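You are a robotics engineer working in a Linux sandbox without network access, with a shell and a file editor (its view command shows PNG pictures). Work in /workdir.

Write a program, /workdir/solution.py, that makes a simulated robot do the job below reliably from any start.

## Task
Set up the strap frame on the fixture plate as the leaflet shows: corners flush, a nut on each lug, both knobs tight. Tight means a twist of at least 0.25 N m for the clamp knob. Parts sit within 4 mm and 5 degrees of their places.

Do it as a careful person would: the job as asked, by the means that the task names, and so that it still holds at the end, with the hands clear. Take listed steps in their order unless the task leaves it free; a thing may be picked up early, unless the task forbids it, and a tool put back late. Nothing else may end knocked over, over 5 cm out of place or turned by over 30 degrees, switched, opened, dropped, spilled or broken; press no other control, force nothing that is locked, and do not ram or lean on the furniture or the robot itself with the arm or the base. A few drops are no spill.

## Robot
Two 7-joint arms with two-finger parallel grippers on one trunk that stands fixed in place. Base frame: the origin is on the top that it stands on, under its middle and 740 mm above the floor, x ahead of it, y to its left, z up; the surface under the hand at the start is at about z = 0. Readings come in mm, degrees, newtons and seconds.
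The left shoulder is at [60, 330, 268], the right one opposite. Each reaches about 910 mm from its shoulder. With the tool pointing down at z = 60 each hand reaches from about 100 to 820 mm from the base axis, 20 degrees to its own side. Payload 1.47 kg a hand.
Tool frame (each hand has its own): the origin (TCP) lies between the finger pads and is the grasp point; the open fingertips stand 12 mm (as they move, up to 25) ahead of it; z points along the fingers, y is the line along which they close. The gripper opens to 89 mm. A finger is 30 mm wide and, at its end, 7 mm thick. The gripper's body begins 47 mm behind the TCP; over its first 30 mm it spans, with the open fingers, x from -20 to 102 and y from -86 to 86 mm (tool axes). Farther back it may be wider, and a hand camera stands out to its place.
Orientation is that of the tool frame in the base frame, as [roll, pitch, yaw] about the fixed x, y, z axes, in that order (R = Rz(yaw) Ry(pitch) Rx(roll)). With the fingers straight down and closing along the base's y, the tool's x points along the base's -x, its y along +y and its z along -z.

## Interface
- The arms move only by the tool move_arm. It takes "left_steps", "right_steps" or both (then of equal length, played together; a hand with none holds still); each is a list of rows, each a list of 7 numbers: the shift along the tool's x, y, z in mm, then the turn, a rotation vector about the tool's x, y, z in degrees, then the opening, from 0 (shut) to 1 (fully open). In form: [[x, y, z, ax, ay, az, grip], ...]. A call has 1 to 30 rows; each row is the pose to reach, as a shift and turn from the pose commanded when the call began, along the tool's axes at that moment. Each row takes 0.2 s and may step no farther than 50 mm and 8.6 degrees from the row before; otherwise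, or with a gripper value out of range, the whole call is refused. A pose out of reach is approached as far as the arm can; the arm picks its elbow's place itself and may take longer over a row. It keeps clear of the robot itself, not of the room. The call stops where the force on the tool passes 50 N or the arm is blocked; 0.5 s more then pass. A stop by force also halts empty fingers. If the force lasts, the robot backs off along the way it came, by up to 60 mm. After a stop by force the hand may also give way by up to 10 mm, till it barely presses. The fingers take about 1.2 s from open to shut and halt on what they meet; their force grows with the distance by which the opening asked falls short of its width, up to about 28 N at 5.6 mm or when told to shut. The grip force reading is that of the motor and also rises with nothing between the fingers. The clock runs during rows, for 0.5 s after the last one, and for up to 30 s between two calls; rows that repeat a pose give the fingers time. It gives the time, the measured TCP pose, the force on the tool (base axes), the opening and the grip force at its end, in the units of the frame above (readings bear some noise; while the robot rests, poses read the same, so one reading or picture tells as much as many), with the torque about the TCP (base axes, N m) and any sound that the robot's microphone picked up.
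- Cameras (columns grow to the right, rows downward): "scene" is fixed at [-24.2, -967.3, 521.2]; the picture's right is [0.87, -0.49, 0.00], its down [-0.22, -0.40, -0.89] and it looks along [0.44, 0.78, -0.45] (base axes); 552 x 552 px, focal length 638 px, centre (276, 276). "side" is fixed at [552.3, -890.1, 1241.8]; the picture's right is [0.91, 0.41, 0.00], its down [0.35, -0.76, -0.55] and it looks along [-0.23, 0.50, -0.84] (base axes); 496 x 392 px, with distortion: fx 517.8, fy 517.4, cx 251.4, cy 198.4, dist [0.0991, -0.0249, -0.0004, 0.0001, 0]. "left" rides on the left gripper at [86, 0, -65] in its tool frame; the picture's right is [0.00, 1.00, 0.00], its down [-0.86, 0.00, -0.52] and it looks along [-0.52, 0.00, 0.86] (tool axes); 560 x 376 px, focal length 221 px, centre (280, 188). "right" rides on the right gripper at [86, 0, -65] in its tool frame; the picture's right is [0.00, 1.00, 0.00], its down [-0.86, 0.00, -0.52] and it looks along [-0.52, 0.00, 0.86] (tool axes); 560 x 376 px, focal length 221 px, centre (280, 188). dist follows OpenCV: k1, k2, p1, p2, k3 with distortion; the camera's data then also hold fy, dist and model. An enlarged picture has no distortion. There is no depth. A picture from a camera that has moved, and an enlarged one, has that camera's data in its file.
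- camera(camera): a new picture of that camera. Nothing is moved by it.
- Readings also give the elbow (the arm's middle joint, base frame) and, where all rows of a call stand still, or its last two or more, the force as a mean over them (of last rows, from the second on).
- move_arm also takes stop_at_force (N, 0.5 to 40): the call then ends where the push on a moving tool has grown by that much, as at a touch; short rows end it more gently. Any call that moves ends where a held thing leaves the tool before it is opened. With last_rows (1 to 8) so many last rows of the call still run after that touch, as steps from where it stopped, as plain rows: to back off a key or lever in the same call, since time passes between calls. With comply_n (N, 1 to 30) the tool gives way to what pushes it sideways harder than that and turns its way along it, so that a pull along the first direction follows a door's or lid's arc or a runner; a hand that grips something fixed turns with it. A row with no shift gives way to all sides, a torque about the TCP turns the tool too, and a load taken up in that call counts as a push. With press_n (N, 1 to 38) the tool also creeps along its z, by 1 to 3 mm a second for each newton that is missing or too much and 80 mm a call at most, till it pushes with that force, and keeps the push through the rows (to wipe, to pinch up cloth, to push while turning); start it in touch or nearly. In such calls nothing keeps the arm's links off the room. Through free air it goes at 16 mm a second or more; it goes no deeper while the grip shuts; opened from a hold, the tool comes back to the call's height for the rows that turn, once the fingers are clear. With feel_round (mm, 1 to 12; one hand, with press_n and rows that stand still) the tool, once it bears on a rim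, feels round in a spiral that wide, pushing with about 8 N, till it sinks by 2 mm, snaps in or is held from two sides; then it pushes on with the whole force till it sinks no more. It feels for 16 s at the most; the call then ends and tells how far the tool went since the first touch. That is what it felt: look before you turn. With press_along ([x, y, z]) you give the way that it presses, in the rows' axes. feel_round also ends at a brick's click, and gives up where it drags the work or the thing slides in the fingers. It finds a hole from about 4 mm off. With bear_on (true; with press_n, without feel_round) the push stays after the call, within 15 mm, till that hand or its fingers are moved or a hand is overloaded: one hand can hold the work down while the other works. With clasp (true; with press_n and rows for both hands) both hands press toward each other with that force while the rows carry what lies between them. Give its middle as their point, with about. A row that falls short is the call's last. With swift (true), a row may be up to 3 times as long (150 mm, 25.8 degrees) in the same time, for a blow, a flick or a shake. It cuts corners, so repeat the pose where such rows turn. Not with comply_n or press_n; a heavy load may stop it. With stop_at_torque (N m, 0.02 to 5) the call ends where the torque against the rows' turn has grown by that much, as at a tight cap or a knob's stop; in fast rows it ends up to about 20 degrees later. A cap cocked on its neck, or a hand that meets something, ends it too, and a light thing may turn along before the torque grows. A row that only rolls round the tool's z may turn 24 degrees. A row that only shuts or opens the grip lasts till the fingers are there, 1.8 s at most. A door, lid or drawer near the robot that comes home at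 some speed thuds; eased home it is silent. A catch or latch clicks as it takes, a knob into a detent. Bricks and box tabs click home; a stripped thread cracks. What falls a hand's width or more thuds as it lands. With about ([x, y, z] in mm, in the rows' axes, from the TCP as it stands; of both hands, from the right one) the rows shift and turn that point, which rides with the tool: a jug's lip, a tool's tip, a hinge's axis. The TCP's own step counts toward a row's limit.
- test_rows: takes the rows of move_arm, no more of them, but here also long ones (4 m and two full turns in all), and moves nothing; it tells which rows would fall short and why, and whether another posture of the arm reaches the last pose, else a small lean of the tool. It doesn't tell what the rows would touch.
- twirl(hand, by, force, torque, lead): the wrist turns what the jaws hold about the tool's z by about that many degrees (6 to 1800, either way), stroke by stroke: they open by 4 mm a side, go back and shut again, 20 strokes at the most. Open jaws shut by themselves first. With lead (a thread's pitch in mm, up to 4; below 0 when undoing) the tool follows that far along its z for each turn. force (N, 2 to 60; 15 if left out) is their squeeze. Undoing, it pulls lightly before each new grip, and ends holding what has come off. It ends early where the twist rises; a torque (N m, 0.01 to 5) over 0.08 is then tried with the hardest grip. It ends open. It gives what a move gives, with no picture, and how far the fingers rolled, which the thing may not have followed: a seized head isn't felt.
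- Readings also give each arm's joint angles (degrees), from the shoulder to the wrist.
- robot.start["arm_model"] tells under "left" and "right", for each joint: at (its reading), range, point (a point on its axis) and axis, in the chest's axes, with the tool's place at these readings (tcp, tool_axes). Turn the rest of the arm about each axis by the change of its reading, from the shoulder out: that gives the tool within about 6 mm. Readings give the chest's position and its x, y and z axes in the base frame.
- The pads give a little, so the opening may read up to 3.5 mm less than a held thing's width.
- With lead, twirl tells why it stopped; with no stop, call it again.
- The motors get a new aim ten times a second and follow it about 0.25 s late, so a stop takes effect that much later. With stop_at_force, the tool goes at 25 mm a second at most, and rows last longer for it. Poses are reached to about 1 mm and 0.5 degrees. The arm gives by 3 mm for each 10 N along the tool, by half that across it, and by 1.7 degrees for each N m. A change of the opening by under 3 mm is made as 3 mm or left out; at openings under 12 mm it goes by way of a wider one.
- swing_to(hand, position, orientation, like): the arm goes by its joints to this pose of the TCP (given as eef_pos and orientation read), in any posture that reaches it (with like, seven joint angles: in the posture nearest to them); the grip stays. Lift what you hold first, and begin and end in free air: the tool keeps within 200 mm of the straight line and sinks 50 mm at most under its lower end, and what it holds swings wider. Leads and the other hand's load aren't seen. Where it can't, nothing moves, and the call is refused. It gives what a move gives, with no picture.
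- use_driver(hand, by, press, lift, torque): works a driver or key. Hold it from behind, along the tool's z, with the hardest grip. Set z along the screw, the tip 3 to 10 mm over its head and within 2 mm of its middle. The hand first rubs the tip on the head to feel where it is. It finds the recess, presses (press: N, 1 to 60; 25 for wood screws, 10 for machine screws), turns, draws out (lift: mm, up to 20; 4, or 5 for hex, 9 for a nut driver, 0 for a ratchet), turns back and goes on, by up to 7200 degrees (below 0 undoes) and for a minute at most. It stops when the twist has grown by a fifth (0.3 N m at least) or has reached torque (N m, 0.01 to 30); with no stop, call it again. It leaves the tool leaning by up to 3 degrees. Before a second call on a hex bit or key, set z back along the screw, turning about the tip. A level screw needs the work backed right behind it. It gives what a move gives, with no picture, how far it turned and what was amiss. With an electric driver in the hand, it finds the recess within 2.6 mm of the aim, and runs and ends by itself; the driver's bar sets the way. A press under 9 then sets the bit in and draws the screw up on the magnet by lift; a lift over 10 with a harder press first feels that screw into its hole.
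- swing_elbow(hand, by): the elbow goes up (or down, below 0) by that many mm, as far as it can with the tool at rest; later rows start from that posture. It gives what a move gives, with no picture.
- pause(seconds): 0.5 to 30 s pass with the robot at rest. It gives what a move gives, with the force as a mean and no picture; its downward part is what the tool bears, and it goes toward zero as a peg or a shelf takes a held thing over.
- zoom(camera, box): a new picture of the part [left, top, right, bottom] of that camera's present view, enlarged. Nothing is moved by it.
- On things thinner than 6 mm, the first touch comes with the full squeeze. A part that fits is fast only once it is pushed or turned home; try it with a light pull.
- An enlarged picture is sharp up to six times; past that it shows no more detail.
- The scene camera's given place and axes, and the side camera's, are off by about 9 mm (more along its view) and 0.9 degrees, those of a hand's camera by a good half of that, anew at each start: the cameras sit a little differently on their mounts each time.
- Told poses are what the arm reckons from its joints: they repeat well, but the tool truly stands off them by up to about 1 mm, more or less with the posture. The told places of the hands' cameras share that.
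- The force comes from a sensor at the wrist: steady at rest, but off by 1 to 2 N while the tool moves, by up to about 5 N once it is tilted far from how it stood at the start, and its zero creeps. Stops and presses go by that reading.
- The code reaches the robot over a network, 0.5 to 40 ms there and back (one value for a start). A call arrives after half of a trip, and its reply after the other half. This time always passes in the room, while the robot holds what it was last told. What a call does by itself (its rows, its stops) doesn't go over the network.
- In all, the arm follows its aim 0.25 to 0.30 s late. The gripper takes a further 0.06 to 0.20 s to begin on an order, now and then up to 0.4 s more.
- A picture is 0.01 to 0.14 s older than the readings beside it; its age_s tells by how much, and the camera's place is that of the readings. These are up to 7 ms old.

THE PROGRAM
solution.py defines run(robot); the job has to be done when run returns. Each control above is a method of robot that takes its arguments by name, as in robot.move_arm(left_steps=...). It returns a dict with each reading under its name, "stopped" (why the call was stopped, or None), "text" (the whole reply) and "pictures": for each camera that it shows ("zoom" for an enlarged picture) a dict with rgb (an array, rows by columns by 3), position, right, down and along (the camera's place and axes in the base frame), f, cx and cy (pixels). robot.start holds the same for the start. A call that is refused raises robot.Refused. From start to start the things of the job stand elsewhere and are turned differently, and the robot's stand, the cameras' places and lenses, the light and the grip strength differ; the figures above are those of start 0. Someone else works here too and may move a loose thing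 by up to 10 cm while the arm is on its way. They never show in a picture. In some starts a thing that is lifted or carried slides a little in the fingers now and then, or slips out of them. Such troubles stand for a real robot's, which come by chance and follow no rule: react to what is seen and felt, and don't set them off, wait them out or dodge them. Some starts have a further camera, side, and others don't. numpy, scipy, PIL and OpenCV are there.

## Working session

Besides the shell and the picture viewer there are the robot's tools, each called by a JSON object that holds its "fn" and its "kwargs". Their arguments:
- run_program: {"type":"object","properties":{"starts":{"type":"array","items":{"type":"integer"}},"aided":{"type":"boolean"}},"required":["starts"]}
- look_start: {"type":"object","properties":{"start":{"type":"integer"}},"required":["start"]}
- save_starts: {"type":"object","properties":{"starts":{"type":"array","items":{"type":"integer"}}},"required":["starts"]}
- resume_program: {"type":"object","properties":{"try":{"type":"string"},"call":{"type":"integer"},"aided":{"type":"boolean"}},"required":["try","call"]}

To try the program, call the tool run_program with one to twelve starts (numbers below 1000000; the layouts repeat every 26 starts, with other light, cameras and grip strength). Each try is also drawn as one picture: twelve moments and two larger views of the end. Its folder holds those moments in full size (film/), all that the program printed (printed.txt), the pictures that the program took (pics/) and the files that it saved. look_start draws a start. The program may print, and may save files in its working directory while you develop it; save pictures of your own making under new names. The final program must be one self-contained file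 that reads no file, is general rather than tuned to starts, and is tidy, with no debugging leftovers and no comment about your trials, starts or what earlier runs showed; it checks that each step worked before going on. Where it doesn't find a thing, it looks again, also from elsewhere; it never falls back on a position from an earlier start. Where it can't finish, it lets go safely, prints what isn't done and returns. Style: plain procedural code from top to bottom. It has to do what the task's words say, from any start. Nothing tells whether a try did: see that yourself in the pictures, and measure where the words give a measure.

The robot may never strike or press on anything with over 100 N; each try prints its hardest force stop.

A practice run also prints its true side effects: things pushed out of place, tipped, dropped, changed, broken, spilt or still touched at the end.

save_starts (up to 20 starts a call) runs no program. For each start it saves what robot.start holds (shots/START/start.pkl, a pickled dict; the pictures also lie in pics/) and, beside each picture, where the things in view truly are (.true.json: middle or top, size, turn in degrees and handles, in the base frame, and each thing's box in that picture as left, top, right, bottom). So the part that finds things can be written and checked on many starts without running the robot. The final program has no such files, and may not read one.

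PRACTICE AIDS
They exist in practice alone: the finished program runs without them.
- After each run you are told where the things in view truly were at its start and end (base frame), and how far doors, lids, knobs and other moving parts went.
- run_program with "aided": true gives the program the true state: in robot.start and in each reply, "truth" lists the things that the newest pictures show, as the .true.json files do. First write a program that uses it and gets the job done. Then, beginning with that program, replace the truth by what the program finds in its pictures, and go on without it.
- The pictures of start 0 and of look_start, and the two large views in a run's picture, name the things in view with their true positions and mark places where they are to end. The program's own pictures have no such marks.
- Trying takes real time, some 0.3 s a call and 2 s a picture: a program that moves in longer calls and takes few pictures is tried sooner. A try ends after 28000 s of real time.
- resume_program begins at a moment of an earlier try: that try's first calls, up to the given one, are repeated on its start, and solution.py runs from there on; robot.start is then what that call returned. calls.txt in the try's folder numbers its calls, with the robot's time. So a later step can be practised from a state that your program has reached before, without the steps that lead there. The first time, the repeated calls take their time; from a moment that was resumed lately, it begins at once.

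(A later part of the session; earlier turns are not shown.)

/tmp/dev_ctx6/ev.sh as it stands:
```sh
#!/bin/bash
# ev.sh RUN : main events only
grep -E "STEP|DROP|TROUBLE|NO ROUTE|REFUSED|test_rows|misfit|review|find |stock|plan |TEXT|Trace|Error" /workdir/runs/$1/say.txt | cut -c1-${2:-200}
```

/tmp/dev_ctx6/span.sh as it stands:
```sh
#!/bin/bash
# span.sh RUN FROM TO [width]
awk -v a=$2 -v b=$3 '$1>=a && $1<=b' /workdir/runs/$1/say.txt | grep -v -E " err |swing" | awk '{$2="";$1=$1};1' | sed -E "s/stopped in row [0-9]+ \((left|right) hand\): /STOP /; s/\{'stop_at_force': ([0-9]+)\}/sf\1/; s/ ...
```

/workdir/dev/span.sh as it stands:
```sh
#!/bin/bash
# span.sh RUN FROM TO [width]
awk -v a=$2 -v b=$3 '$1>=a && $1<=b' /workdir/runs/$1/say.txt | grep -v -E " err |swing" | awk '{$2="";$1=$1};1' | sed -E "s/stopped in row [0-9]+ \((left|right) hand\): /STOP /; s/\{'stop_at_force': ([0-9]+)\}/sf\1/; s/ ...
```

```bash
cd /workdir && cat dev/ev.sh; dev/ev.sh 024_start62 220 | head -150
```

```text
#!/bin/bash
# ev.sh RUN : main events only
grep -E "STEP|ASIDE|DROP|TROUBLE|NO ROUTE|REFUSED|test_rows|misfit|review|find |stock|plan |TEXT|Trace|Error" /workdir/runs/$1/say.txt | cut -c1-${2:-200}
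 105   325 stock 3 rack 0.91 [291.8 -121.5 0.0|y-180.0 L0.0]; rail 0.44 [411.3 -135.8 0.0|y0.3 L0.0]; bar 0.97 [435.5 471.2 0.0|y9.1 L0.0]; bar 0.85 [120.2 448.5 -0.0|y55.4 L0.0]; knob 0.88 [266.2 -297.7 0.0|y56.1 L0.0];
 105   325 STEP 0 stop pin [75. 75.] 4
 105   325 plan stop pin [387.8 -305.6 0.0|y4.6 L0.0] 1s right cost 1.3 w25 pick [387.8 -305.6 42.2|y-175.4 L0.0] -> [406.9 254.1 6.0|y-120.0 L0.0] tool [406.9 254.1 48.2|y-120.0 L0.0] open 39/39 hover 0.0 
 129   371 misfit stop pin 0.74 [-0.1  0.2  0.8] 0.0
 129   371 STEP 1 stop pin [ 75. -75.] 15
 129   371 plan stop pin [164.6 -123.4 0.0|y5.9 L0.0] 0s left cost 0.5 w25 pick [164.6 -123.4 42.2|y-264.1 L0.0] -> [406.9 104.1 6.0|y-210.0 L0.0] tool [406.9 104.1 48.2|y-210.0 L0.0] open 39/39 hover 0.0 
 167   419 misfit stop pin 0.66 [ 0.4 -0.2  1.2] 0.0
 167   419 STEP 2 stop pin [-75.  75.] 26
 167   419 plan stop pin [141.1 14.8 0.0|y-4.5 L0.0] 0s right cost 1.1 w25 pick [141.1 14.8 42.2|y-109.5 L0.0] -> [256.9 254.2 6.0|y-105.0 L0.0] tool [256.9 254.2 48.2|y-105.0 L0.0] open 39/39 hover 0.0 
 200   460 misfit stop pin 0.77 [0.1 0.6 1.1] 0.0
 200   460 STEP 3 stop pin [-75. -75.] 37
 238   503 find 38 4v r63 NEW stop pin 0.68 [455.7 75.4 12.5|y-0.5 L90.0];
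 238   504 plan stop pin [455.7 75.4 12.5|y-0.5 L90.0] 1s None 39
 238   504 ASIDE stop pin [455.7 75.4 12.5|y-0.5 L90.0]
 238   505 plan stop pin [455.7 75.4 12.5|y-0.5 L90.0] 1s None 40
 238   508 plan stop pin [455.7 75.4 12.5|y-0.5 L90.0] 2s left cost 1.9 w25 pick [483.7 75.2 26.7|y-180.5 L0.0] -> [309.5 531.8 12.5|y-120.0 L90.0] tool [323.5 556.1 26.7|y-120.0 L0.0] open 39/39 hover 0.0 
 259   542 STEP 3 stop pin [-75. -75.] 46
 288   569 find 47 4v r63 NEW stop pin 0.72 [310.8 530.7 12.5|y60.0 L90.0];
 288   572 plan stop pin [310.8 530.7 12.5|y60.0 L90.0] 3s left cost 7.0 w25 pick [330.0 564.2 30.9|y-120.0 L30.0] -> [256.9 104.2 6.0|y-105.0 L0.0] tool [252.1 86.4 44.6|y-105.0 L60.0] open 39/39 hover 0.0 
 314   613 misfit stop pin 0.95 [-0.4 -0.1  1. ] 0.0
 314   613 STEP 4 locating pin [ 25. 125.] 58
 314   613 plan locating pin [180.2 78.3 0.0|y-4.5 L0.0] 0s right cost 1.3 w8 pick [180.2 78.3 47.0|y-109.5 L0.0] -> [356.9 304.1 4.0|y-120.0 L0.0] tool [356.9 304.1 50.9|y-120.0 L0.0] open 22/22 hover 0.0 
 350   659 misfit locating pin 0.80 [0.4 0.3 0.7] 0.0
 350   659 STEP 5 locating pin [ -25. -125.] 69
 350   660 plan locating pin [134.3 64.3 0.0|y3.1 L0.0] 0s right cost 0.3 w8 pick [134.3 64.3 47.0|y-101.9 L0.0] -> [306.9 54.1 4.0|y-120.0 L0.0] tool [306.9 54.1 50.9|y-120.0 L0.0] open 22/22 hover 0.0 
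 374   690 misfit locating pin 0.88 [0.3 0.9 1.1] 0.0
 374   690 STEP 6 long tube [50.  0.] 80
 374   690 plan long tube [450.4 360.1 0.0|y-204.8 L0.0] 0s left cost 0.8 w25 pick [450.4 360.1 30.7|y-204.8 L0.0] -> [381.9 179.1 18.0|y90.0 L0.0] tool [381.9 179.1 48.7|y90.0 L0.0] open 39/39 hover 0.0 
 409   736 misfit long tube 0.78 [ 0.4  0.5 -0. ] 0.0
 409   736 STEP 7 long tube [-50.   0.] 92
 409   736 plan long tube [451.1 616.5 0.0|y67.7 L0.0] 0s left cost 1.4 w25 pick [451.1 616.5 30.7|y-112.3 L0.0] -> [281.9 179.2 18.0|y90.0 L0.0] tool [281.9 179.2 48.7|y90.0 L0.0] open 39/39 hover 0.0 
 439   774 misfit long tube 0.82 [2.9 0.1 0. ] 0.3
 439   774 STEP 7 long tube [-50.   0.] 104
 439   774 plan long tube [284.5 180.1 17.3|y-269.8 L0.1] 0s right cost 1.3 w25 pick [284.5 180.1 48.0|y-89.8 L0.1] -> [284.5 180.1 17.3|y-89.8 L0.1] tool [284.5 180.1 48.0|y-89.8 L0.1] open 39/39 hover 0.0 
 468   810 misfit long tube 0.78 [ 1.  -0.4 -0. ] 0.0
 468   810 STEP 8 short tube [ 0.  91.2] 112
 468   811 plan short tube [504.7 150.4 0.0|y-188.4 L0.0] 1s left cost 2.4 w25 pick [504.7 150.4 35.7|y-188.4 L0.0] -> [331.9 270.3 18.0|y-180.0 L0.0] tool [331.9 270.3 53.7|y-180.0 L0.0] open 39/39 hover 0.0 
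 502   855 misfit short tube 0.83 [-0.7  0.5  0. ] 0.0
 502   855 STEP 9 short tube [  0.  -91.2] 124
 502   855 plan short tube [297.5 420.5 0.0|y45.4 L0.0] 0s left cost 2.3 w25 pick [297.5 420.5 35.7|y-134.6 L0.0] -> [331.9 87.9 18.0|y-180.0 L0.0] tool [331.9 87.9 53.7|y-180.0 L0.0] open 39/39 hover 0.0 
 513   868 TROUBLE the short tube has slipped out of the fingers
 542   914 find 128 4v r210 NEW short tube 0.57 [255.2 477.0 -0.0|y-121.2 L0.0];
 571   953 find 129 4v r240 NEW
 571   953 STEP 9 short tube [  0.  -91.2] 130
 571   955 plan short tube [255.2 477.0 -0.0|y-121.2 L0.0] 1s left cost 2.8 w25 pick [256.4 479.1 35.6|y-121.2 L6.0] -> [331.9 87.9 18.0|y-180.0 L0.0] tool [334.3 87.9 53.6|y-180.0 L6.0] open 39/39 hover 0.0 
 580   968 TROUBLE the short tube is not where it was
 610  1009 find 134 4v r210 NEW short tube 0.64 [334.4 492.0 25.8|y54.7 L9.7];
 639  1046 find 135 4v r240 NEW
 639  1046 STEP 9 short tube [  0.  -91.2] 136
 670  1072 find 137 4v r80 NEW short tube 0.77 [335.5 491.5 0.0|y54.5 L0.0];
 670  1073 plan short tube [335.5 491.5 0.0|y54.5 L0.0] 0s left cost 1.7 w25 pick [335.5 491.5 35.7|y-125.5 L0.0] -> [331.9 87.9 18.0|y-180.0 L0.0] tool [331.9 87.9 53.7|y-180.0 L0.0] open 39/39 hover 0.0 
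 697  1105 misfit short tube 0.83 [ 0.4 -1.1  0. ] 0.0
 697  1105 STEP 10 lug [ 25. 125.] 149
 697  1106 plan lug [411.6 -52.9 15.0|y-180.1 L0.0] 0s left cost 1.8 w58 pick [411.6 -52.9 35.2|y89.9 L0.0] -> [356.9 304.1 18.0|y-180.0 L0.0] tool [356.9 304.1 38.2|y90.0 L0.0] open 72/72 hover 2.5 
 710  1123 TROUBLE the lug has slipped out of the fingers
 739  1152    review long tube 0.22 [-0.8  3.1  0. ] 3.1
 739  1153    review long tube 0.19 [5.6 3.  0. ] 0.1
 739  1153    review stop pin 0.22 [ 0.  -0.5  1.7] 0.0
 739  1153    review stop pin 0.20 [-0.1 -0.2  0.9] 0.0
 739  1153    review stop pin 0.26 [ 0.1  0.5 -3.5] 0.0
 739  1154    review locating pin 0.73 [ 0.  -0.  -2.4] 0.0
 739  1154    review short tube 0.17 [0.4 1.7 0. ] 0.5
 739  1155    review stop pin 0.27 [ 0.2 -0.2  5.2] 0.0
 739  1155    review short tube 0.23 [ 5.5 -2.6  0. ] 0.1
 739  1278    review long tube 0.21 [ 0.4 -1.  -0. ] 3.9
 739  1278    review locating pin 0.73 [ 0.  -0.  -2.4] 0.0
 739  1386    review locating pin 0.73 [ 0.  -0.  -2.4] 0.0
 739  1386 find 153 4v r205 NEW lug 0.82 [421.4 368.2 0.0|y-193.4 L0.0]; long tube 0.74 [201.6 206.6 13.0|y23.9 L7.2]; stop pin 0.78 [462.6 109.8 12.0|y-239.0 L89.7]; stop pin 0.32 [414.9 88.8 43.2|y-206.6 L60.2]; short 
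 768  1499 find 154 4v r240 NEW short tube 0.74 [155.0 50.5 0.0|y-185.9 L0.0]; stop pin 0.59 [372.2 76.6 30.1|y2.5 L89.6]; GONE stop pin[410.6 82.4 43.2|y-207.1 L60.2] GONE stop pin[354.7 251.0 29.4|y2.6 L88.8]
 873  1739 stock 155 rack 0.91 [291.8 -121.5 0.0|y-180.0 L0.0]; rail 0.44 [411.3 -135.8 0.0|y0.3 L0.0]; bar 0.97 [435.5 471.5 0.0|y9.1 L0.0]; bar 0.90 [120.7 448.6 0.0|y55.4 L0.0]; knob 0.87 [266.2 -297.6 0.0|y55.9 L0.0]
 873  1739 STEP 0 stop pin [75. 75.] 156
 902  1793 find 157 4v r63 NEW stop pin 0.62 [379.0 223.1 29.8|y-183.8 L88.9];
 902  1793 ASIDE long tube [411.3 166.4 18.0|y37.5 L0.0]
 931  1841 find 158 4v r145 NEW long tube 0.69 [411.6 166.4 18.0|y37.7 L0.0];
 931  1841 STEP 0 stop pin [75. 75.] 159
 931  1841 ASIDE stop pin [371.9 76.5 30.1|y2.6 L89.6]
 960  1882 find 160 4v r63 NEW stop pin 0.67 [372.1 76.6 30.1|y2.3 L89.6];
 960  1882 STEP 0 stop pin [75. 75.] 161
 960  1882 ASIDE short tube [401.4 250.5 18.0|y-178.6 L0.0]
 989  1917 find 162 4v r80 NEW short tube 0.63 [400.8 250.4 18.0|y-178.7 L0.0];
 989  1917 STEP 0 stop pin [75. 75.] 163
 989  1917 ASIDE long tube [411.6 166.4 18.0|y37.7 L0.0]
 989  1918 plan long tube [411.6 166.4 18.0|y37.7 L0.0] 0s left cost -0.2 w25 pick [411.6 166.4 48.7|y-142.3 L0.0] -> [285.0 615.0 0.0|y-120.0 L0.0] tool [285.0 615.0 30.7|y-120.0 L0.0] open 39/39 hover 0.0 
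1010  1947 STEP 0 stop pin [75. 75.] 169
1010  1947 ASIDE stop pin [372.1 76.6 30.1|y2.3 L89.6]
1010  1954 plan stop pin [372.1 76.6 30.1|y2.3 L89.6] 7s left cost 7.2 w25 pick [410.6 77.6 48.8|y-178.6 L29.6] -> [155.0 -140.0 0.0|y0.0 L0.0] tool [173.4 -140.0 38.6|y0.0 L60.0] open 39/39 hover 0.0 
1031  1987 STEP 0 stop pin [75. 75.] 175
1031  1987 ASIDE short tube [400.8 250.4 18.0|y-178.7 L0.0]
1031  1988 plan short tube [400.8 250.4 18.0|y-178.7 L0.0] 0s left cost 1.1 w25 pick [400.8 250.4 48.7|y-178.7 L0.0] -> [400.0 580.0 0.0|y-150.0 L0.0] tool [400.0 580.0 30.7|y-150.0 L0.0] open 39/39 hover 0.0 
1050  2014 STEP 0 stop pin [75. 75.] 181
1050  2018 plan stop pin [379.1 222.9 29.8|y-183.8 L88.9] 4s None 182
1050  2018 ASIDE stop pin [379.1 222.9 29.8|y-183.8 L88.9]
1050  2021 plan stop pin [379.1 222.9 29.8|y-183.8 L88.9] 3s None 183
1050  2026 plan stop pin [379.1 222.9 29.8|y-183.8 L88.9] 4s left cost 2.5 w25 pick [351.5 224.9 44.6|y-184.2 L1.1] -> [505.0 256.0 12.5|y-90.0 L90.0] tool [505.0 228.0 26.7|y-90.0 L0.0] open 39/39 hover 0.0 
1069  2054 STEP 0 stop pin [75. 75.] 189
1069  2054 plan stop pin [154.6 -139.9 0.0|y-115.4 L0.0] 0s left cost 0.4 w25 pick [154.6 -139.9 42.2|y-265.4 L0.0] -> [406.9 254.1 6.0|y-195.0 L0.0] tool [406.9 254.1 48.2|y-195.0 L0.0] open 39/39 hover 0.0 
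1092  2080    TEXT ["left joints allow a turn about the tool's z of: [170.0, -170.0]", 'the left tool went since the first touch: [-0.4, 0.4, -11.2]', 'stopped in row 1 (left hand): it sank and bears again, or is held fr
1096  2083 misfit stop pin 0.77 [0.7 0.  1. ] 0.0
1096  2083 STEP 1 stop pin [ 75. -75.] 200
1125  2105 find 201 4v r63 NEW stop pin 0.73 [462.6 110.1 12.0|y-238.4 L89.7];
1125  2105 plan stop pin [462.6 110.1 12.0|y-238.4 L89.7] 1s None 202
1125  2105 ASIDE stop pin [462.6 110.1 12.0|y-238.4 L89.7]
1125  2106 plan stop pin [462.6 110.1 12.0|y-238.4 L89.7] 1s None 203
1125  2114 plan stop pin [462.6 110.1 12.0|y-238.4 L89.7] 7s None 204
1125  2115 plan stop pin [462.6 110.1 12.0|y-238.4 L89.7] 1s None 205
1125  2115 TROUBLE there is no way to grip the stop pin
1154  2158 find 206 4v r193 NEW stop pin 0.76 [462.5 110.2 12.0|y-238.6 L89.7];
1183  2189 find 207 4v r240 NEW
1183  2189 STEP 1 stop pin [ 75. -75.] 208
1212  2216 find 209 4v r63 NEW stop pin 0.75 [504.8 256.6 12.5|y-89.5 L90.0];
1212  2221 plan stop pin [504.8 256.6 12.5|y-89.5 L90.0] 5s left cost 6.9 w25 pick [505.1 217.9 30.9|y-269.5 L30.0] -> [406.9 104.1 6.0|y-105.0 L0.0] tool [402.1 86.3 44.6|y-105.0 L60.0] open 39/39 hover 0.0 
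1236  2259 misfit stop pin 0.95 [ 0.4 -0.1  1.9] 0.0
1236  2259 STEP 2 stop pin [-75.  75.] 220
1253  2275 ASIDE long tube [201.7 207.0 13.0|y23.9 L7.2]
1279  2308 find 221 3v r145 NEW long tube 0.55 [202.3 206.1 13.0|y24.0 L7.2];
1279  2308 STEP 2 stop pin [-75.  75.] 222
1279  2308 ASIDE long tube [202.3 206.1 13.0|y24.0 L7.2]
1279  2309 plan long tube [202.3 206.1 13.0|y24.0 L7.2] 1s right cost 2.9 w25 pick [202.2 206.1 43.6|y-156.0 L4.8] -> [525.0 -75.0 0.0|y-90.0 L0.0] tool [525.0 -71.2 30.3|y-90.0 L12.0] open 39/39 hover 0.0 
1300  2348 STEP 2 stop pin [-75.  75.] 228
1300  2403 plan stop pin [746.9 -317.3 0.0|y-0.9 L0.0] 55s None 229
1300  2403 ASIDE stop pin [746.9 -317.3 0.0|y-0.9 L0.0]
1300  2452 plan stop pin [746.9 -317.3 0.0|y-0.9 L0.0] 49s None 230
1300  2500 plan stop pin [746.9 -317.3 0.0|y-0.9 L0.0] 48s None 231
1300  2500 plan stop pin [746.9 -317.3 0.0|y-0.9 L0.0] 0s None 232
1300  2500 TROUBLE there is no way to grip the stop pin
1308  2528 find 233 1v r193 NEW
1344  2595 find 234 4v r240 NEW
1447  2746 stock 235 rack 0.91 [291.8 -121.5 0.0|y-180.0 L0.0]; rail 0.44 [411.3 -135.8 0.0|y0.3 L0.0]; bar 0.96 [120.3 449.3 0.0|y55.5 L0.0]; bar 0.96 [435.4 471.7 0.0|y9.2 L0.0]; knob 0.86 [266.3 -297.7 0.0|y56.1 L0.0]
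1447  2746 STEP 2 stop pin [-75.  75.] 236
1476  2807 find 237 4v r63 NEW stop pin 0.72 [462.5 110.2 12.0|y-238.6 L89.7];
1476  2808 plan stop pin [462.5 110.2 12.0|y-238.6 L89.7] 1s None 238
1476  2808 ASIDE stop pin [462.5 110.2 12.0|y-238.6 L89.7]
1476  2809 plan stop pin [462.5 110.2 12.0|y-238.6 L89.7] 1s None 239
1476  2817 plan stop pin [462.5 110.2 12.0|y-238.6 L89.7] 8s None 240
1476  2818 plan stop pin [462.5 110.2 12.0|y-238.6 L89.7] 1s None 241
1476  2818 TROUBLE there is no way to grip the stop pin
1505  2892 find 242 4v r193 NEW stop pin 0.75 [462.6 110.2 12.0|y-238.3 L89.7];
1534  2966 find 243 4v r240 NEW
1534  2966 STEP 2 stop pin [-75.  75.] 244
1563  3033 find 245 4v r63 NEW stop pin 0.73 [462.7 110.4 12.0|y-238.2 L89.7];
1563  3034 plan stop pin [462.7 110.4 12.0|y-238.2 L89.7] 1s None 246
1563  3034 ASIDE stop pin [462.7 110.4 12.0|y-238.2 L89.7]
1563  3035 plan stop pin [462.7 110.4 12.0|y-238.2 L89.7] 1s None 247
1563  3043 plan stop pin [462.7 110.4 12.0|y-238.2 L89.7] 8s None 248
1563  3044 plan stop pin [462.7 110.4 12.0|y-238.2 L89.7] 1s None 249
1563  3044 TROUBLE there is no way to grip the stop pin
1592  3120 find 250 4v r193 NEW stop pin 0.75 [462.6 110.2 12.0|y-238.3 L89.7];
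1621  3204 find 251 4v r240 NEW
1621  3204 STEP 2 stop pin [-75.  75.] 252
1724  3378 stock 253 rack 0.91 [291.8 -121.5 0.0|y-180.0 L0.0]; rail 0.44 [411.3 -135.8 0.0|y0.3 L0.0]; bar 0.97 [435.6 471.6 0.0|y9.2 L0.0]; bar 0.94 [120.2 448.3 0.0|y55.4 L0.0]; knob 0.87 [266.2 -297.8 0.0|y55.9 L0.0]
```

View /workdir/runs/024_start62/film.png

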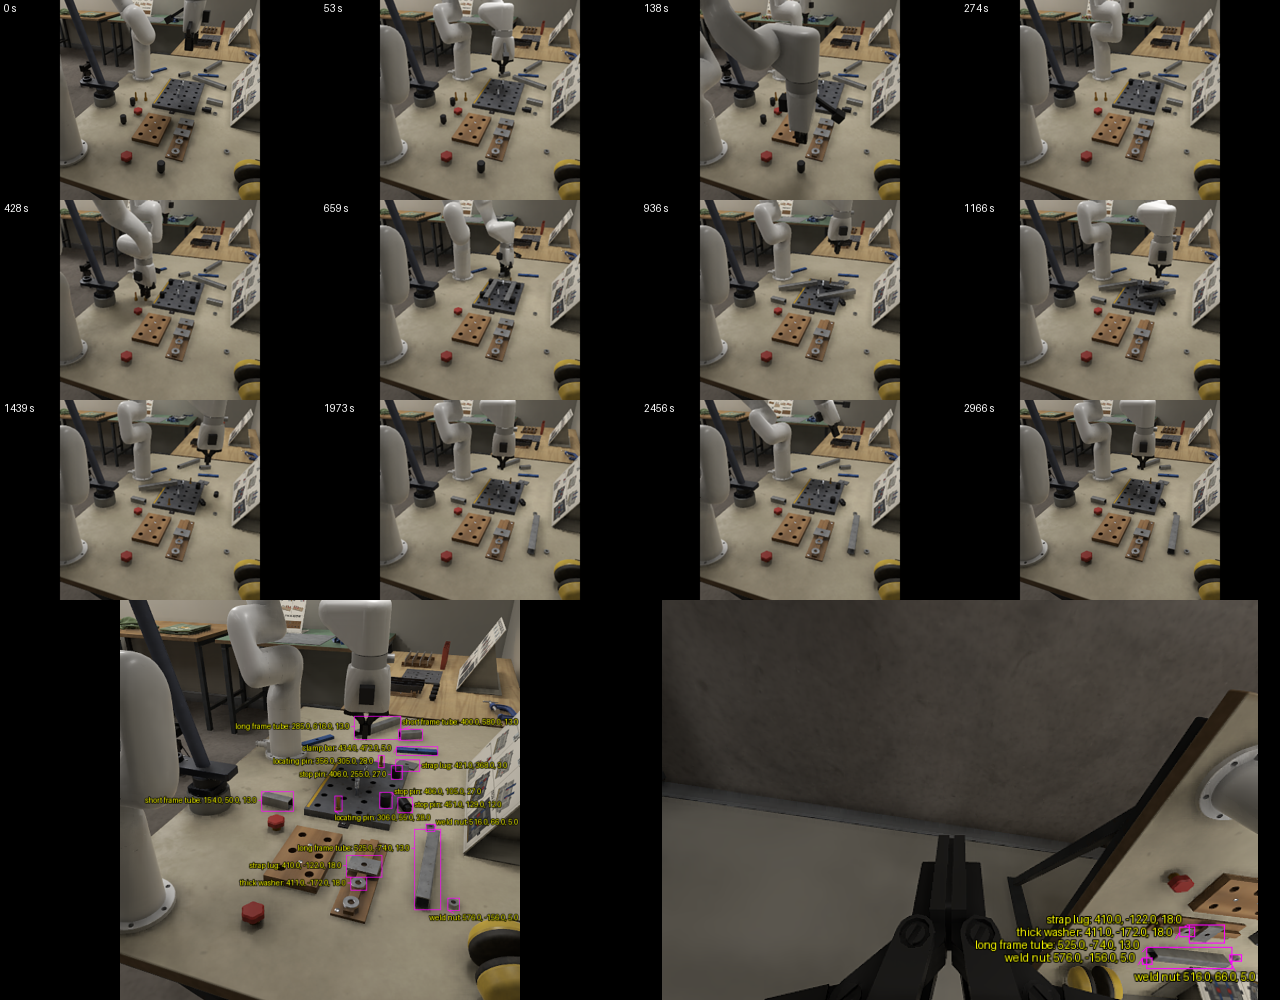

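```bash
cd /workdir && dev/span.sh 024_start62 695 742 230 | head -90; sed -n 700,716p runs/024_start62/calls.txt | cut -c1-250
```

```text
695  move_ l [331.6 88.3 147.6] F [0.3 0.2 0.3] w 38.4 0.0 t869
696  fit 146 plate_seen plate share 0.89 d [ 0. -0. -0.5] [-0. -0.1 -0. ]
697  fit 147 <genexpr> short tube share 0.83 d [ 0.4 -1.1 0. ] [ 0. 0. -0.]
697  fit 148 <genexpr> short tube share 0.83 d [ 0.4 -1.1 0. ] [ 0. 0. -0.]
697  misfit short tube 0.83 [ 0.4 -1.1 0. ] 0.0
697  STEP 10 lug [ 25. 125.] 149
697  plan lug [411.6 -52.9 15.0|y-180.1 L0.0] 0s left cost 1.8 w58 pick [411.6 -52.9 35.2|y89.9 L0.0] -> [356.9 304.1 18.0|y-180.0 L0.0] tool [356.9 304.1 38.2|y90.0 L0.0] open 72/72 hover 2.5
701  move_ l [411.8 -52.8 149.9] F [0.3 0.5 0.8] w 72.4 0.1 t874
702  fit 150 sight lug share 0.67 d [0.4 0.5 0. ] [0. 0. 0.2]
702  fit 151 sight lug share 0.67 d [ 0. -0. 0.] [0. 0. 0.]
703  move_ l [412.6 -52.8 60.3] F [0.3 0.2 0.6] w 72.4 0.1 t880 sf8
704  fit 152 sight lug share 0.67 d [-0.4 0.6 0. ] [0. 0. 0.3]
705  move_ l [412.6 -52.8 60.5] F [0.3 0.2 0.4] w 72.4 0.0 t881
706  move_ l [412.2 -52.6 34.9] F [0.3 0.6 0.4] w 72.4 0.0 t884 sf4
707  move_ l [412.1 -52.7 35.3] F [0.4 0.6 0.7] w 58.0 25.7 t885
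708  move_ l [412. -52.3 150. ] F [ 0.6 -0.3 -0.9] w 58.0 25.7 t887
710  TROUBLE the lug has slipped out of the fingers
711  move_ l [389.3 259.8 163.1] F [0.3 0.5 0.2] w 0.0 19.1 t890
739  review long tube 0.22 [-0.8 3.1 0. ] 3.1
739  review long tube 0.19 [5.6 3. 0. ] 0.1
739  review stop pin 0.22 [ 0. -0.5 1.7] 0.0
739  review stop pin 0.20 [-0.1 -0.2 0.9] 0.0
739  review stop pin 0.26 [ 0.1 0.5 -3.5] 0.0
739  review locating pin 0.73 [ 0. -0. -2.4] 0.0
739  review short tube 0.17 [0.4 1.7 0. ] 0.5
739  review stop pin 0.27 [ 0.2 -0.2 5.2] 0.0
739  review short tube 0.23 [ 5.5 -2.6 0. ] 0.1
739  review long tube 0.21 [ 0.4 -1. -0. ] 3.9
739  review locating pin 0.73 [ 0. -0. -2.4] 0.0
739  review locating pin 0.73 [ 0. -0. -2.4] 0.0
739  find 153 4v r205 NEW lug 0.82 [421.4 368.2 0.0|y-193.4 L0.0]; long tube 0.74 [201.6 206.6 13.0|y23.9 L7.2]; stop pin 0.78 [462.6 109.8 12.0|y-239.0 L89.7]; stop pin 0.32 [414.9 88.8 43.2|y-206.6 L60.2]; short tube 0.44 [468.3
740  move_ l [379.5 279. 222.6] F [0.4 0.4 0.3] w 0.0 19.2 t936
700 872.5 s test_rows
701 873.9 s move_arm
702 873.9 s zoom
703 879.8 s move_arm
704 879.8 s zoom
705 880.8 s move_arm
706 883.5 s move_arm
707 885.4 s move_arm
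708 887.1 s move_arm
709 888.7 s swing_to
710 889.7 s pause
711 890.4 s move_arm
712 892.6 s swing_to
713 893.7 s pause
714 893.7 s zoom
715 893.7 s zoom
716 893.7 s zoom
```

```bash
cd /workdir && for r in runs/01[3-8]_* runs/02[34]_*; do [ -f $r/say.txt ] || continue; grep -n "slipped" $r/say.txt | while IFS=: read n rest; do echo "== $r: $rest"; head -n $n $r/say.txt | grep -E "^ *[0-9]+ +[0-9]+ +(move_|swing)" | tail -2 | cut -c1-170;  tail -n +$n $r/say.txt | grep -m1 -E " find " | cut -c1-200; done; done 2>&1 | head -150
```

```text
== runs/013_start1:  184   218 TROUBLE the stop pin has slipped out of the fingers
 183   217       move_ r [ 414.2 -460.2   42.2] F [-0.4  0.1 -0.5] w 24.4 27.7 t238   
 184   218       move_ r [ 413.7 -460.3  148.9] F [-0.1 -0.1 -0.6] w 0.0 18.1 t240  stopped in row 6 (right hand): the held thing left the tool; the commanded pose is now
 241   260 find stop pin 4 ['0.79 [414.7 -460.3 0.0|y-7.4 L0.0]'] 37
== runs/013_start1:  325   356 TROUBLE the locating pin has slipped out of the fingers
 322   354       swing r [ 319.8 -292.6  157.4] F [ 0.   0.3 -0.4] w 9.6 27.9 t412   
 324   356       swing r [267.5 -85.2 149.9] F [ 0.   0.1 -0.2] w 0.0 20.0 t415  stopped (right hand): the held thing left the tool; the commanded pose is now the measure
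 354   380 find locating pin 4 ['0.57 [225.6 -73.4 29.2|y-200.0 L80.3]'] 60
== runs/015_start0:  139  1193 TROUBLE the stop pin has slipped out of the fingers
 138  1192       move_ r [ 116.7 -229.8   42.9] F [-0.3 -0.3  0.5] w 24.8 27.8 t234   
 139  1193       move_ r [ 134.9 -203.6  150.6] F [-0.3  0.1  0.5] w 0.0 14.1 t235  stopped in row 6 (right hand): the held thing left the tool; the commanded pose is now
 231  1399 find stop pin 4 ['0.76 [107.9 -199.4 12.5|y-246.8 L90.0]'] 37
== runs/017_start10:  129   275 TROUBLE the stop pin has slipped out of the fingers
 127   273       move_ l [ 162.6 -121.3  150.6] F [ 0.3 -0.1 -1.4] w 24.8 24.2 t169   
 128   274       swing l [383.2 101.8 154.2] F [ 3.4  3.6 -0.8] w 0.0 18.2 t171  stopped (left hand): the held thing left the tool; the commanded pose is now the measured
 158   295 find stop pin 4 ['0.80 [364.5 12.6 12.5|y-104.0 L90.0]'] 8
== runs/017_start10:  633   750 TROUBLE the lug has slipped out of the fingers
 632   748       move_ l [411.8 -52.3  35. ] F [1.  0.  0.1] w 58.0 23.8 t696   
 633   750       move_ l [411.5 -52.6 118. ] F [ 0.6 -0.2 -0.2] w 12.4 1.4 t698  stopped in row 5 (left hand): the held thing left the tool; the commanded pose is now the
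 663   773 find lug 4 ['0.83 [414.0 -52.1 15.0|y0.6 L0.0]'] 147
== runs/017_start10:  674   785 TROUBLE the lug has slipped out of the fingers
 673   784       move_ l [414.4 -53.1  35.1] F [0.7 0.3 0.3] w 58.0 23.8 t731   
 674   785       move_ l [414.3 -52.4 133.3] F [ 0.7 -0.3 -0.1] w 16.8 1.4 t733  stopped in row 6 (left hand): the held thing left the tool; the commanded pose is now the
 703   805 find lug 4 ['0.82 [413.8 -51.3 15.0|y0.2 L0.0]'] 152
== runs/017_start3:  411   508 TROUBLE the locating pin has slipped out of the fingers
 410   506       move_ r [ 627.  -434.4   46.6] F [ 0.1 -0.1  0.3] w 8.0 27.8 t489   
 411   508       move_ r [ 626.2 -434.3  113.8] F [0.  0.2 0. ] w 0.0 21.5 t490  stopped in row 5 (right hand): the held thing left the tool; the commanded pose is now th
 434   521 find locating pin 3 ['0.82 [626.2 -434.7 -0.0|y1.1 L0.0]'] 70
== runs/017_start6:  261   392 TROUBLE the stop pin has slipped out of the fingers
 259   390       move_ r [ 532.6 -326.   150.4] F [ 0.1 -0.3 -1.5] w 24.8 27.9 t308   
 260   392       swing r [ 409.5 -139.1  138.1] F [-0.7  0.8 -0.2] w 0.0 22.9 t311  stopped (right hand): the held thing left the tool; the commanded pose is now the meas
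 290   409 find stop pin 4 ['0.83 [526.4 -174.3 12.5|y-181.6 L90.0]'] 47
== runs/023_start33:  418   624 TROUBLE the long tube has slipped out of the fingers
 415   620       swing r [213.  217.8 240.5] F [-0.8  0.4 -2.7] w 24.8 27.7 t555   
 417   624       swing r [276.1  63.  148.4] F [0.  0.7 0.1] w 0.0 22.5 t560  stopped (right hand): the held thing left the tool; the commanded pose is now the measured o
 447   663 find 94 4v r275 NEW long tube 0.72 [271.9 13.9 18.4|y-130.1 L0.0];
== runs/024_start53:  478   856 TROUBLE the lug has slipped out of the fingers
 476   853       move_ l [ 360.9 -264.8  149.5] F [-0.1  0.  -0.9] w 58.0 26.5 t655   
 477   855       swing l [ 296.1 -167.2  164.7] F [ 0.1 -0.6 -0.2] w 26.5 1.8 t656  stopped (left hand): the held thing left the tool; the commanded pose is now the measu
 507   887 find 141 4v r205 NEW lug 0.70 [280.5 -155.9 3.7|y20.9 L11.2];
== runs/024_start56:  150   422 TROUBLE the stop pin has slipped out of the fingers
 149   421       move_ l [ 302.6 -314.8   42.2] F [-0.2 -0.1  0.4] w 24.8 27.7 t199   
 150   422       move_ l [ 303.  -315.1  117. ] F [ 0.1 -0.1  0.5] w 0.0 17.6 t201  stopped in row 5 (left hand): the held thing left the tool; the commanded pose is now 
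 191   467 find 19 4v r193 NEW stop pin 0.88 [304.4 -316.2 0.0|y-3.5 L0.0];
== runs/024_start56:  696  1116 TROUBLE the nut has slipped out of the fingers
 694  1112       move_ l [571.6 -49.9 150.7] F [ 0.4 -0.2 -0.1] w 16.8 28.1 t897   
 695  1115       swing l [363.6  17.6 165.8] F [ 0.1 -0.3 -0.2] w 0.0 20.7 t899  stopped (left hand): the held thing left the tool; the commanded pose is now the measured
 725  1144 find 180 4v r181 NEW nut 0.69 [377.0 18.3 0.0|y1.2 L0.0];
== runs/024_start56:  896  1347 TROUBLE the bar has slipped out of the fingers
 895  1346       move_ l [470.6 383.6  25.9] F [ 0.3 -0.3  0.1] w 22.1 28.1 t1109   
 896  1347       move_ l [470.2 383.7 100.6] F [ 0.  -0.5  0.1] w 0.0 22.9 t1110  stopped in row 5 (left hand): the held thing left the tool; the commanded pose is now th
 926  1378 find 221 4v r233 NEW bar 0.93 [471.4 380.2 0.0|y5.1 L0.0]; SHIFTED nut 0.61 [356.9 304.3 24.7|y-5.7 L0.2];
== runs/024_start61:  405   694 TROUBLE the short tube has slipped out of the fingers
 404   693       move_ l [556.3 537.8  36.1] F [ 0.3 -0.2  0.9] w 24.8 25.9 t542   
 405   694       move_ l [556.  537.8 122.8] F [ 0.2 -0.1  0.2] w 0.0 18.4 t544  stopped in row 4 (left hand): the held thing left the tool; the commanded pose is now the
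 434   719 find 110 4v r210 NEW short tube 0.64 [557.6 541.1 0.0|y0.5 L0.0];
== runs/024_start62:  513   868 TROUBLE the short tube has slipped out of the fingers
 512   866       move_ l [296.9 421.6  35.7] F [0.6 0.1 0.9] w 24.8 25.7 t660   
 513   868       move_ l [297.  421.4 150.1] F [0.6 0.2 0.5] w 0.0 10.7 t662  stopped in row 5 (left hand): the held thing left the tool; the commanded pose is now the me
 542   914 find 128 4v r210 NEW short tube 0.57 [255.2 477.0 -0.0|y-121.2 L0.0];
== runs/024_start62:  710  1123 TROUBLE the lug has slipped out of the fingers
 708  1120       move_ l [412.  -52.3 150. ] F [ 0.6 -0.3 -0.9] w 58.0 25.7 t887   
 709  1122       swing l [388.4 260.  162.7] F [ 0.7 -0.2  0. ] w 30.0 0.9 t889  stopped (left hand): the held thing left the tool; the commanded pose is now the measured
 739  1386 find 153 4v r205 NEW lug 0.82 [421.4 368.2 0.0|y-193.4 L0.0]; long tube 0.74 [201.6 206.6 13.0|y23.9 L7.2]; stop pin 0.78 [462.6 109.8 12.0|y-239.0 L89.7]; stop pin 0.32 [414.9 88.8 43.2|y-
```

```bash
cd /workdir && for r in runs/019_* runs/02[0-2]_*; do [ -f $r/say.txt ] || continue; grep -n " DROP " $r/say.txt | while IFS=: read n rest; do echo "== $r: $rest  $(head -n $n $r/say.txt | grep STEP | tail -1 | cut -c12-40)";  tail -n +$n $r/say.txt | grep -m2 -E " find " | cut -c12-330; done; done 2>&1 | sed 's/\.[0-9]\([] |]\)/\1/g' | head -150
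```

```text
== runs/019_start11:  174   352 DROP stop pin [389 -46 155|y-134 L0]  STEP 2 stop pin [-75.  75.] 2
find stop pin 4 ['0.72 [389 -45 17|y-3 L0]'] 30
find stop pin 4 ['0.75 [389 -45 17|y5 L0]'] 33
== runs/019_start11:  282   443 DROP stop pin [257 159 155|y88 L24]  STEP 3 stop pin [-75. -75.] 4
find stop pin 4 ['0.61 [333 217 29|y-155 L89]'] 48
find stop pin 4 ['0.57 [334 218 29|y-155 L88]'] 51
== runs/019_start11:  613   855 DROP locating pin [316 50 155|y-171 L0]  STEP 4 locating pin [ 25. 125
find locating pin 4 ['0.78 [315 50 17|y2 L0]'] 90
find locating pin 4 ['0.77 [315 51 17|y0 L0]'] 93
== runs/019_start4:  151   289 DROP stop pin [324 276 155|y-172 L0]  STEP 1 stop pin [ 75. -75.] 1
find stop pin 4 ['0.61 [331 244 30|y-30 L89]'] 19
find stop pin 4 ['0.51 [331 244 30|y-197 L89]'] 22
== runs/019_start4:  491   641 DROP long tube [411 171 155|y-235 L24]  STEP 7 long tube [-50.   0.] 
find long tube 4 ['0.45 [354 197 23|y-87 L13]'] 99
find long tube 4 [] 106
== runs/019_start4: 1372  1728 DROP nut [347 130 155|y-198 L0]  STEP 12 nut [ 25. 125.] 244
find nut 4 ['0.74 [351 176 18|y-259 L0]'] 251
find nut 4 ['0.70 [350 175 19|y-78 L3]'] 264
== runs/019_start4: 1804  2108 DROP bar [388 109 155|y-197 L0]  STEP 14 bar [ 0. 50.] 344
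find bar 4 ['0.38 [439 132 28|y29 L40]'] 348
== runs/019_start7:  196   295 DROP stop pin [253 -32 155|y-95 L0]  STEP 3 stop pin [-75. -75.] 3
find stop pin 4 ['0.79 [253 -32 17|y-2 L0]'] 41
find stop pin 4 ['0.79 [253 -32 17|y-0 L0]'] 44
== runs/019_start7:  414   509 DROP long tube [406 63 155|y-52 L0]  STEP 6 long tube [50.  0.] 82
find long tube 4 ['0.53 [348 56 17|y-234 L0]'] 86
find long tube 4 ['0.58 [347 56 17|y-54 L0]'] 89
== runs/019_start7:  677   844 DROP short tube [378 -131 155|y-179 L0]  STEP 8 short tube [ 0.  91]
find short tube 4 ['0.70 [362 -268 0|y88 L0]'] 140
find nut 4 ['0.74 [278 -91 43|y-79 L0]'] 196
== runs/019_start7:  884  1054 DROP nut [281 -91 155|y-201 L0]  STEP 12 nut [ 25. 125.] 192
find nut 4 ['0.74 [278 -91 43|y-79 L0]'] 196
find nut 4 ['0.75 [278 -91 42|y-79 L0]'] 209
== runs/019_start7: 1125  1347 DROP bar [422 80 155|y-184 L0]  STEP 14 bar [ 0. 50.] 268
find bar 4 ['0.76 [436 116 16|y-181 L15]'] 272
find bar 4 ['0.80 [436 116 16|y-0 L15]'] 291
== runs/019_start7: 1293  1520 DROP washer [347 -85 155|y-145 L0]  STEP 16 washer [ 0. 50.] 313
find washer 4 ['0.52 [337 -98 29|y-263 L81]'] 317
find washer 4 ['0.66 [338 -87 30|y-91 L89]'] 338
== runs/019_start8:  270   408 DROP locating pin [421 105 155|y-222 L0]  STEP 5 locating pin [ -25. -1
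find locating pin 4 ['0.77 [447 114 11|y-4 L80]'] 63
find locating pin 4 ['0.78 [447 114 11|y-4 L80]'] 66
== runs/019_start8:  518   623 DROP long tube [425 241 155|y-240 L24]  STEP 7 long tube [-50.   0.] 
find long tube 4 ['0.68 [530 290 0|y-252 L0]'] 110
find short tube 4 ['0.68 [187 237 0|y89 L0]'] 142
== runs/019_start8:  644   733 DROP short tube [316 222 155|y-166 L0]  STEP 9 short tube [  0.  -91.
find short tube 4 ['0.68 [187 237 0|y89 L0]'] 142
find lug 4 ['0.70 [266 363 0|y-185 L0]'] 166
== runs/019_start8:  751   837 DROP lug [282 315 155|y-62 L0]  STEP 10 lug [ 25. 125.] 162
find lug 4 ['0.70 [266 363 0|y-185 L0]'] 166
find washer 3 ['0.73 [138 167 0|y-2 L0]'] 283
== runs/019_start8: 1100  1210 DROP washer [269 187 155|y-82 L0]  STEP 16 washer [ 0. 50.] 279
find washer 3 ['0.73 [138 167 0|y-2 L0]'] 283
find knob 3 ['0.71 [241 183 18|y53 L0]'] 348
== runs/019_start8: 1280  1407 DROP knob [239 185 155|y-80 L0]  STEP 18 knob [ 0. 50.] 344
find knob 3 ['0.71 [241 183 18|y53 L0]'] 348
find knob 4 ['0.73 [242 184 18|y53 L0]'] 369
== runs/019_start9:  190   316 DROP stop pin [379 204 155|y-119 L0]  STEP 2 stop pin [-75.  75.] 2
find stop pin 4 ['0.72 [379 204 17|y0 L0]'] 30
find stop pin 4 ['0.76 [379 204 17|y25 L0]'] 33
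== runs/019_start9:  348   473 DROP locating pin [298 265 155|y-225 L0]  STEP 4 locating pin [ 25. 125
find locating pin 4 ['0.81 [295 266 17|y-1 L0]'] 59
find locating pin 4 ['0.76 [295 266 17|y-2 L0]'] 62
== runs/019_start9:  525   633 DROP long tube [321 187 155|y-233 L36]  STEP 6 long tube [50.  0.] 89
find long tube 4 ['0.67 [285 225 17|y78 L0]'] 93
find long tube 4 ['0.55 [285 225 17|y78 L0]'] 96
== runs/019_start9:  850   983 DROP lug [362 153 155|y-121 L0]  STEP 11 lug [ -25. -125.] 172
find lug 4 ['0.65 [356 154 37|y-198 L33]'] 176
find lug 4 ['0.61 [356 154 36|y-18 L32]'] 188
== runs/019_start9: 1227  1468 DROP bar [357 220 155|y-193 L0]  STEP 15 bar [  0. -50.] 270
find bar 4 ['0.73 [387 238 34|y-98 L87]'] 274
find short tube 4 ['0.54 [349 11 17|y-179 L0]'] 304
== runs/020_start1:  815  1057 DROP washer [303 -67 155|y-151 L0]  STEP 17 washer [  0. -50.] 23
find 237 4v r184 NEW washer 0.77 [303 -65 43|y-101 L0];
find 238 4v r240 NEW SHIFTED nut 0.53 [304 157 25|y-4 L0];
== runs/020_start1: 1068  1573 DROP knob [194 131 155|y-246 L0]  STEP 19 knob [  0. -50.] 288
find 292 4v r193 NEW SHIFTED nut 0.69 [305 154 24|y-9 L0];
find 293 4v r240 NEW knob 0.77 [455 231 27|y-125 L0];
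== runs/020_start10:  492   655 DROP locating pin [392 283 155|y-86 L0]  STEP 4 locating pin [ 25. 125
find 79 4v r195 NEW locating pin 0.75 [532 255 11|y-243 L80];
find 80 4v r240 NEW
== runs/020_start10:  933  1063 DROP short tube [293 125 155|y-182 L0]  STEP 8 short tube [ 0.  91]
find 159 4v r210 NEW short tube 0.85 [135 103 0|y-264 L0];
find 160 4v r240 NEW
== runs/020_start12:  319   494 DROP locating pin [283 200 155|y-227 L0]  STEP 5 locating pin [ -25. -1
find 72 4v r195 NEW locating pin 0.90 [283 199 18|y3 L0];
find 73 4v r240 NEW
== runs/020_start12: 1089  1319 DROP washer [261 68 155|y-185 L0]  STEP 17 washer [  0. -50.] 26
find 272 4v r184 NEW washer 0.80 [197 97 0|y0 L0];
find 273 4v r240 NEW washer 0.62 [333 136 65|y-244 L50]; GONE washer[330 130 53|y-0 L0]
== runs/020_start2:  175   316 DROP stop pin [309 -203 155|y-264 L0]  STEP 2 stop pin [-75.  75.] 2
find 30 4v r193 NEW stop pin 0.76 [298 -208 30|y-150 L90];
find 31 4v r240 NEW
== runs/020_start2:  464   665 DROP locating pin [369 -72 155|y-209 L18]  STEP 4 locating pin [ 25. 125
find 70 4v r195 NEW locating pin 0.57 [348 -82 27|y-136 L81];
find 71 4v r240 NEW
== runs/020_start3:  581   751 DROP locating pin [422 -204 155|y-233 L0]  STEP 4 locating pin [ 25. 125
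find 88 4v r195 NEW locating pin 0.73 [484 -217 11|y-233 L80];
find 89 4v r240 NEW
== runs/020_start3: 1364  1548 DROP lug [306 -125 155|y-79 L0]  STEP 10 lug [ 25. 125.] 228
find 232 4v r205 NEW lug 0.87 [334 -109 18|y-238 L0];
find 233 4v r240 NEW
== runs/022_start27:  240   373 DROP locating pin [230 -443 120|y-211 L12]  STEP 4 locating pin [ 25. 125
find 52 4v r195 NEW locating pin 0.79 [236 -452 11|y-53 L80];
find 53 4v r240 NEW
== runs/022_start28:  380   523 DROP locating pin [529 -223 126|y-130 L0]  STEP 5 locating pin [ -25. -1
find 70 4v r195 NEW locating pin 0.89 [527 -222 0|y-0 L0];
find 71 4v r240 NEW
== runs/022_start28:  491   643 DROP long tube [342 -170 155|y-258 L0]  STEP 6 long tube [50.  0.] 83
find 87 4v r275 NEW long tube 0.69 [358 -171 18|y-269 L0];
find 88 4v r240 NEW
== runs/022_start28: 1122  1487 DROP knob [407 -106 155|y-147 L0]  STEP 18 knob [ 0. 50.] 260
find 264 4v r193 NEW knob 0.59 [551 -98 6|y-190 L53];
find 265 4v r240 NEW
== runs/022_start30:  257   358 DROP locating pin [562 -195 115|y-165 L0]  STEP 4 locating pin [ 25. 125
find 52 4v r195 NEW locating pin 0.73 [562 -207 11|y-87 L80];
find 53 4v r240 NEW
== runs/022_start33:  327   399 DROP locating pin [257 -442 114|y-211 L6]  STEP 4 locating pin [ 25. 125
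find 59 4v r195 NEW locating pin 0.65 [242 -446 11|y-158 L80];
find 60 4v r240 NEW
== runs/022_start33: 1298  1545 DROP washer [411 -421 112|y-268 L0]  STEP 17 washer [  0. -50.] 25
find 254 4v r184 NEW washer 0.85 [418 -421 15|y-0 L0];
find 255 4v r240 NEW
== runs/022_start33: 1430  1643 DROP knob [281 102 155|y-157 L0]  STEP 18 knob [ 0. 50.] 268
find 272 4v r193 NEW knob 0.83 [190 248 27|y-164 L0]; SHIFTED nut 0.71 [356 105 24|y-3 L0];
find 273 4v r240 NEW
== runs/022_start35:  158   283 DROP stop pin [407 215 155|y-223 L0]  STEP 1 stop pin [ 75. -75.] 1
find 19 4v r193 NEW stop pin 0.68 [426 280 40|y-182 L35];
find 20 4v r240 NEW
== runs/022_start35:  436   557 DROP locating pin [551 -228 148|y-165 L0]  STEP 5 locating pin [ -25. -1
find 79 4v r195 NEW locating pin 0.70 [540 -221 11|y-214 L80];
find 80 4v r240 NEW bar 0.99 [311 332 0|y-184 L0]; GONE bar[406 335 0|y-181 L0]
```

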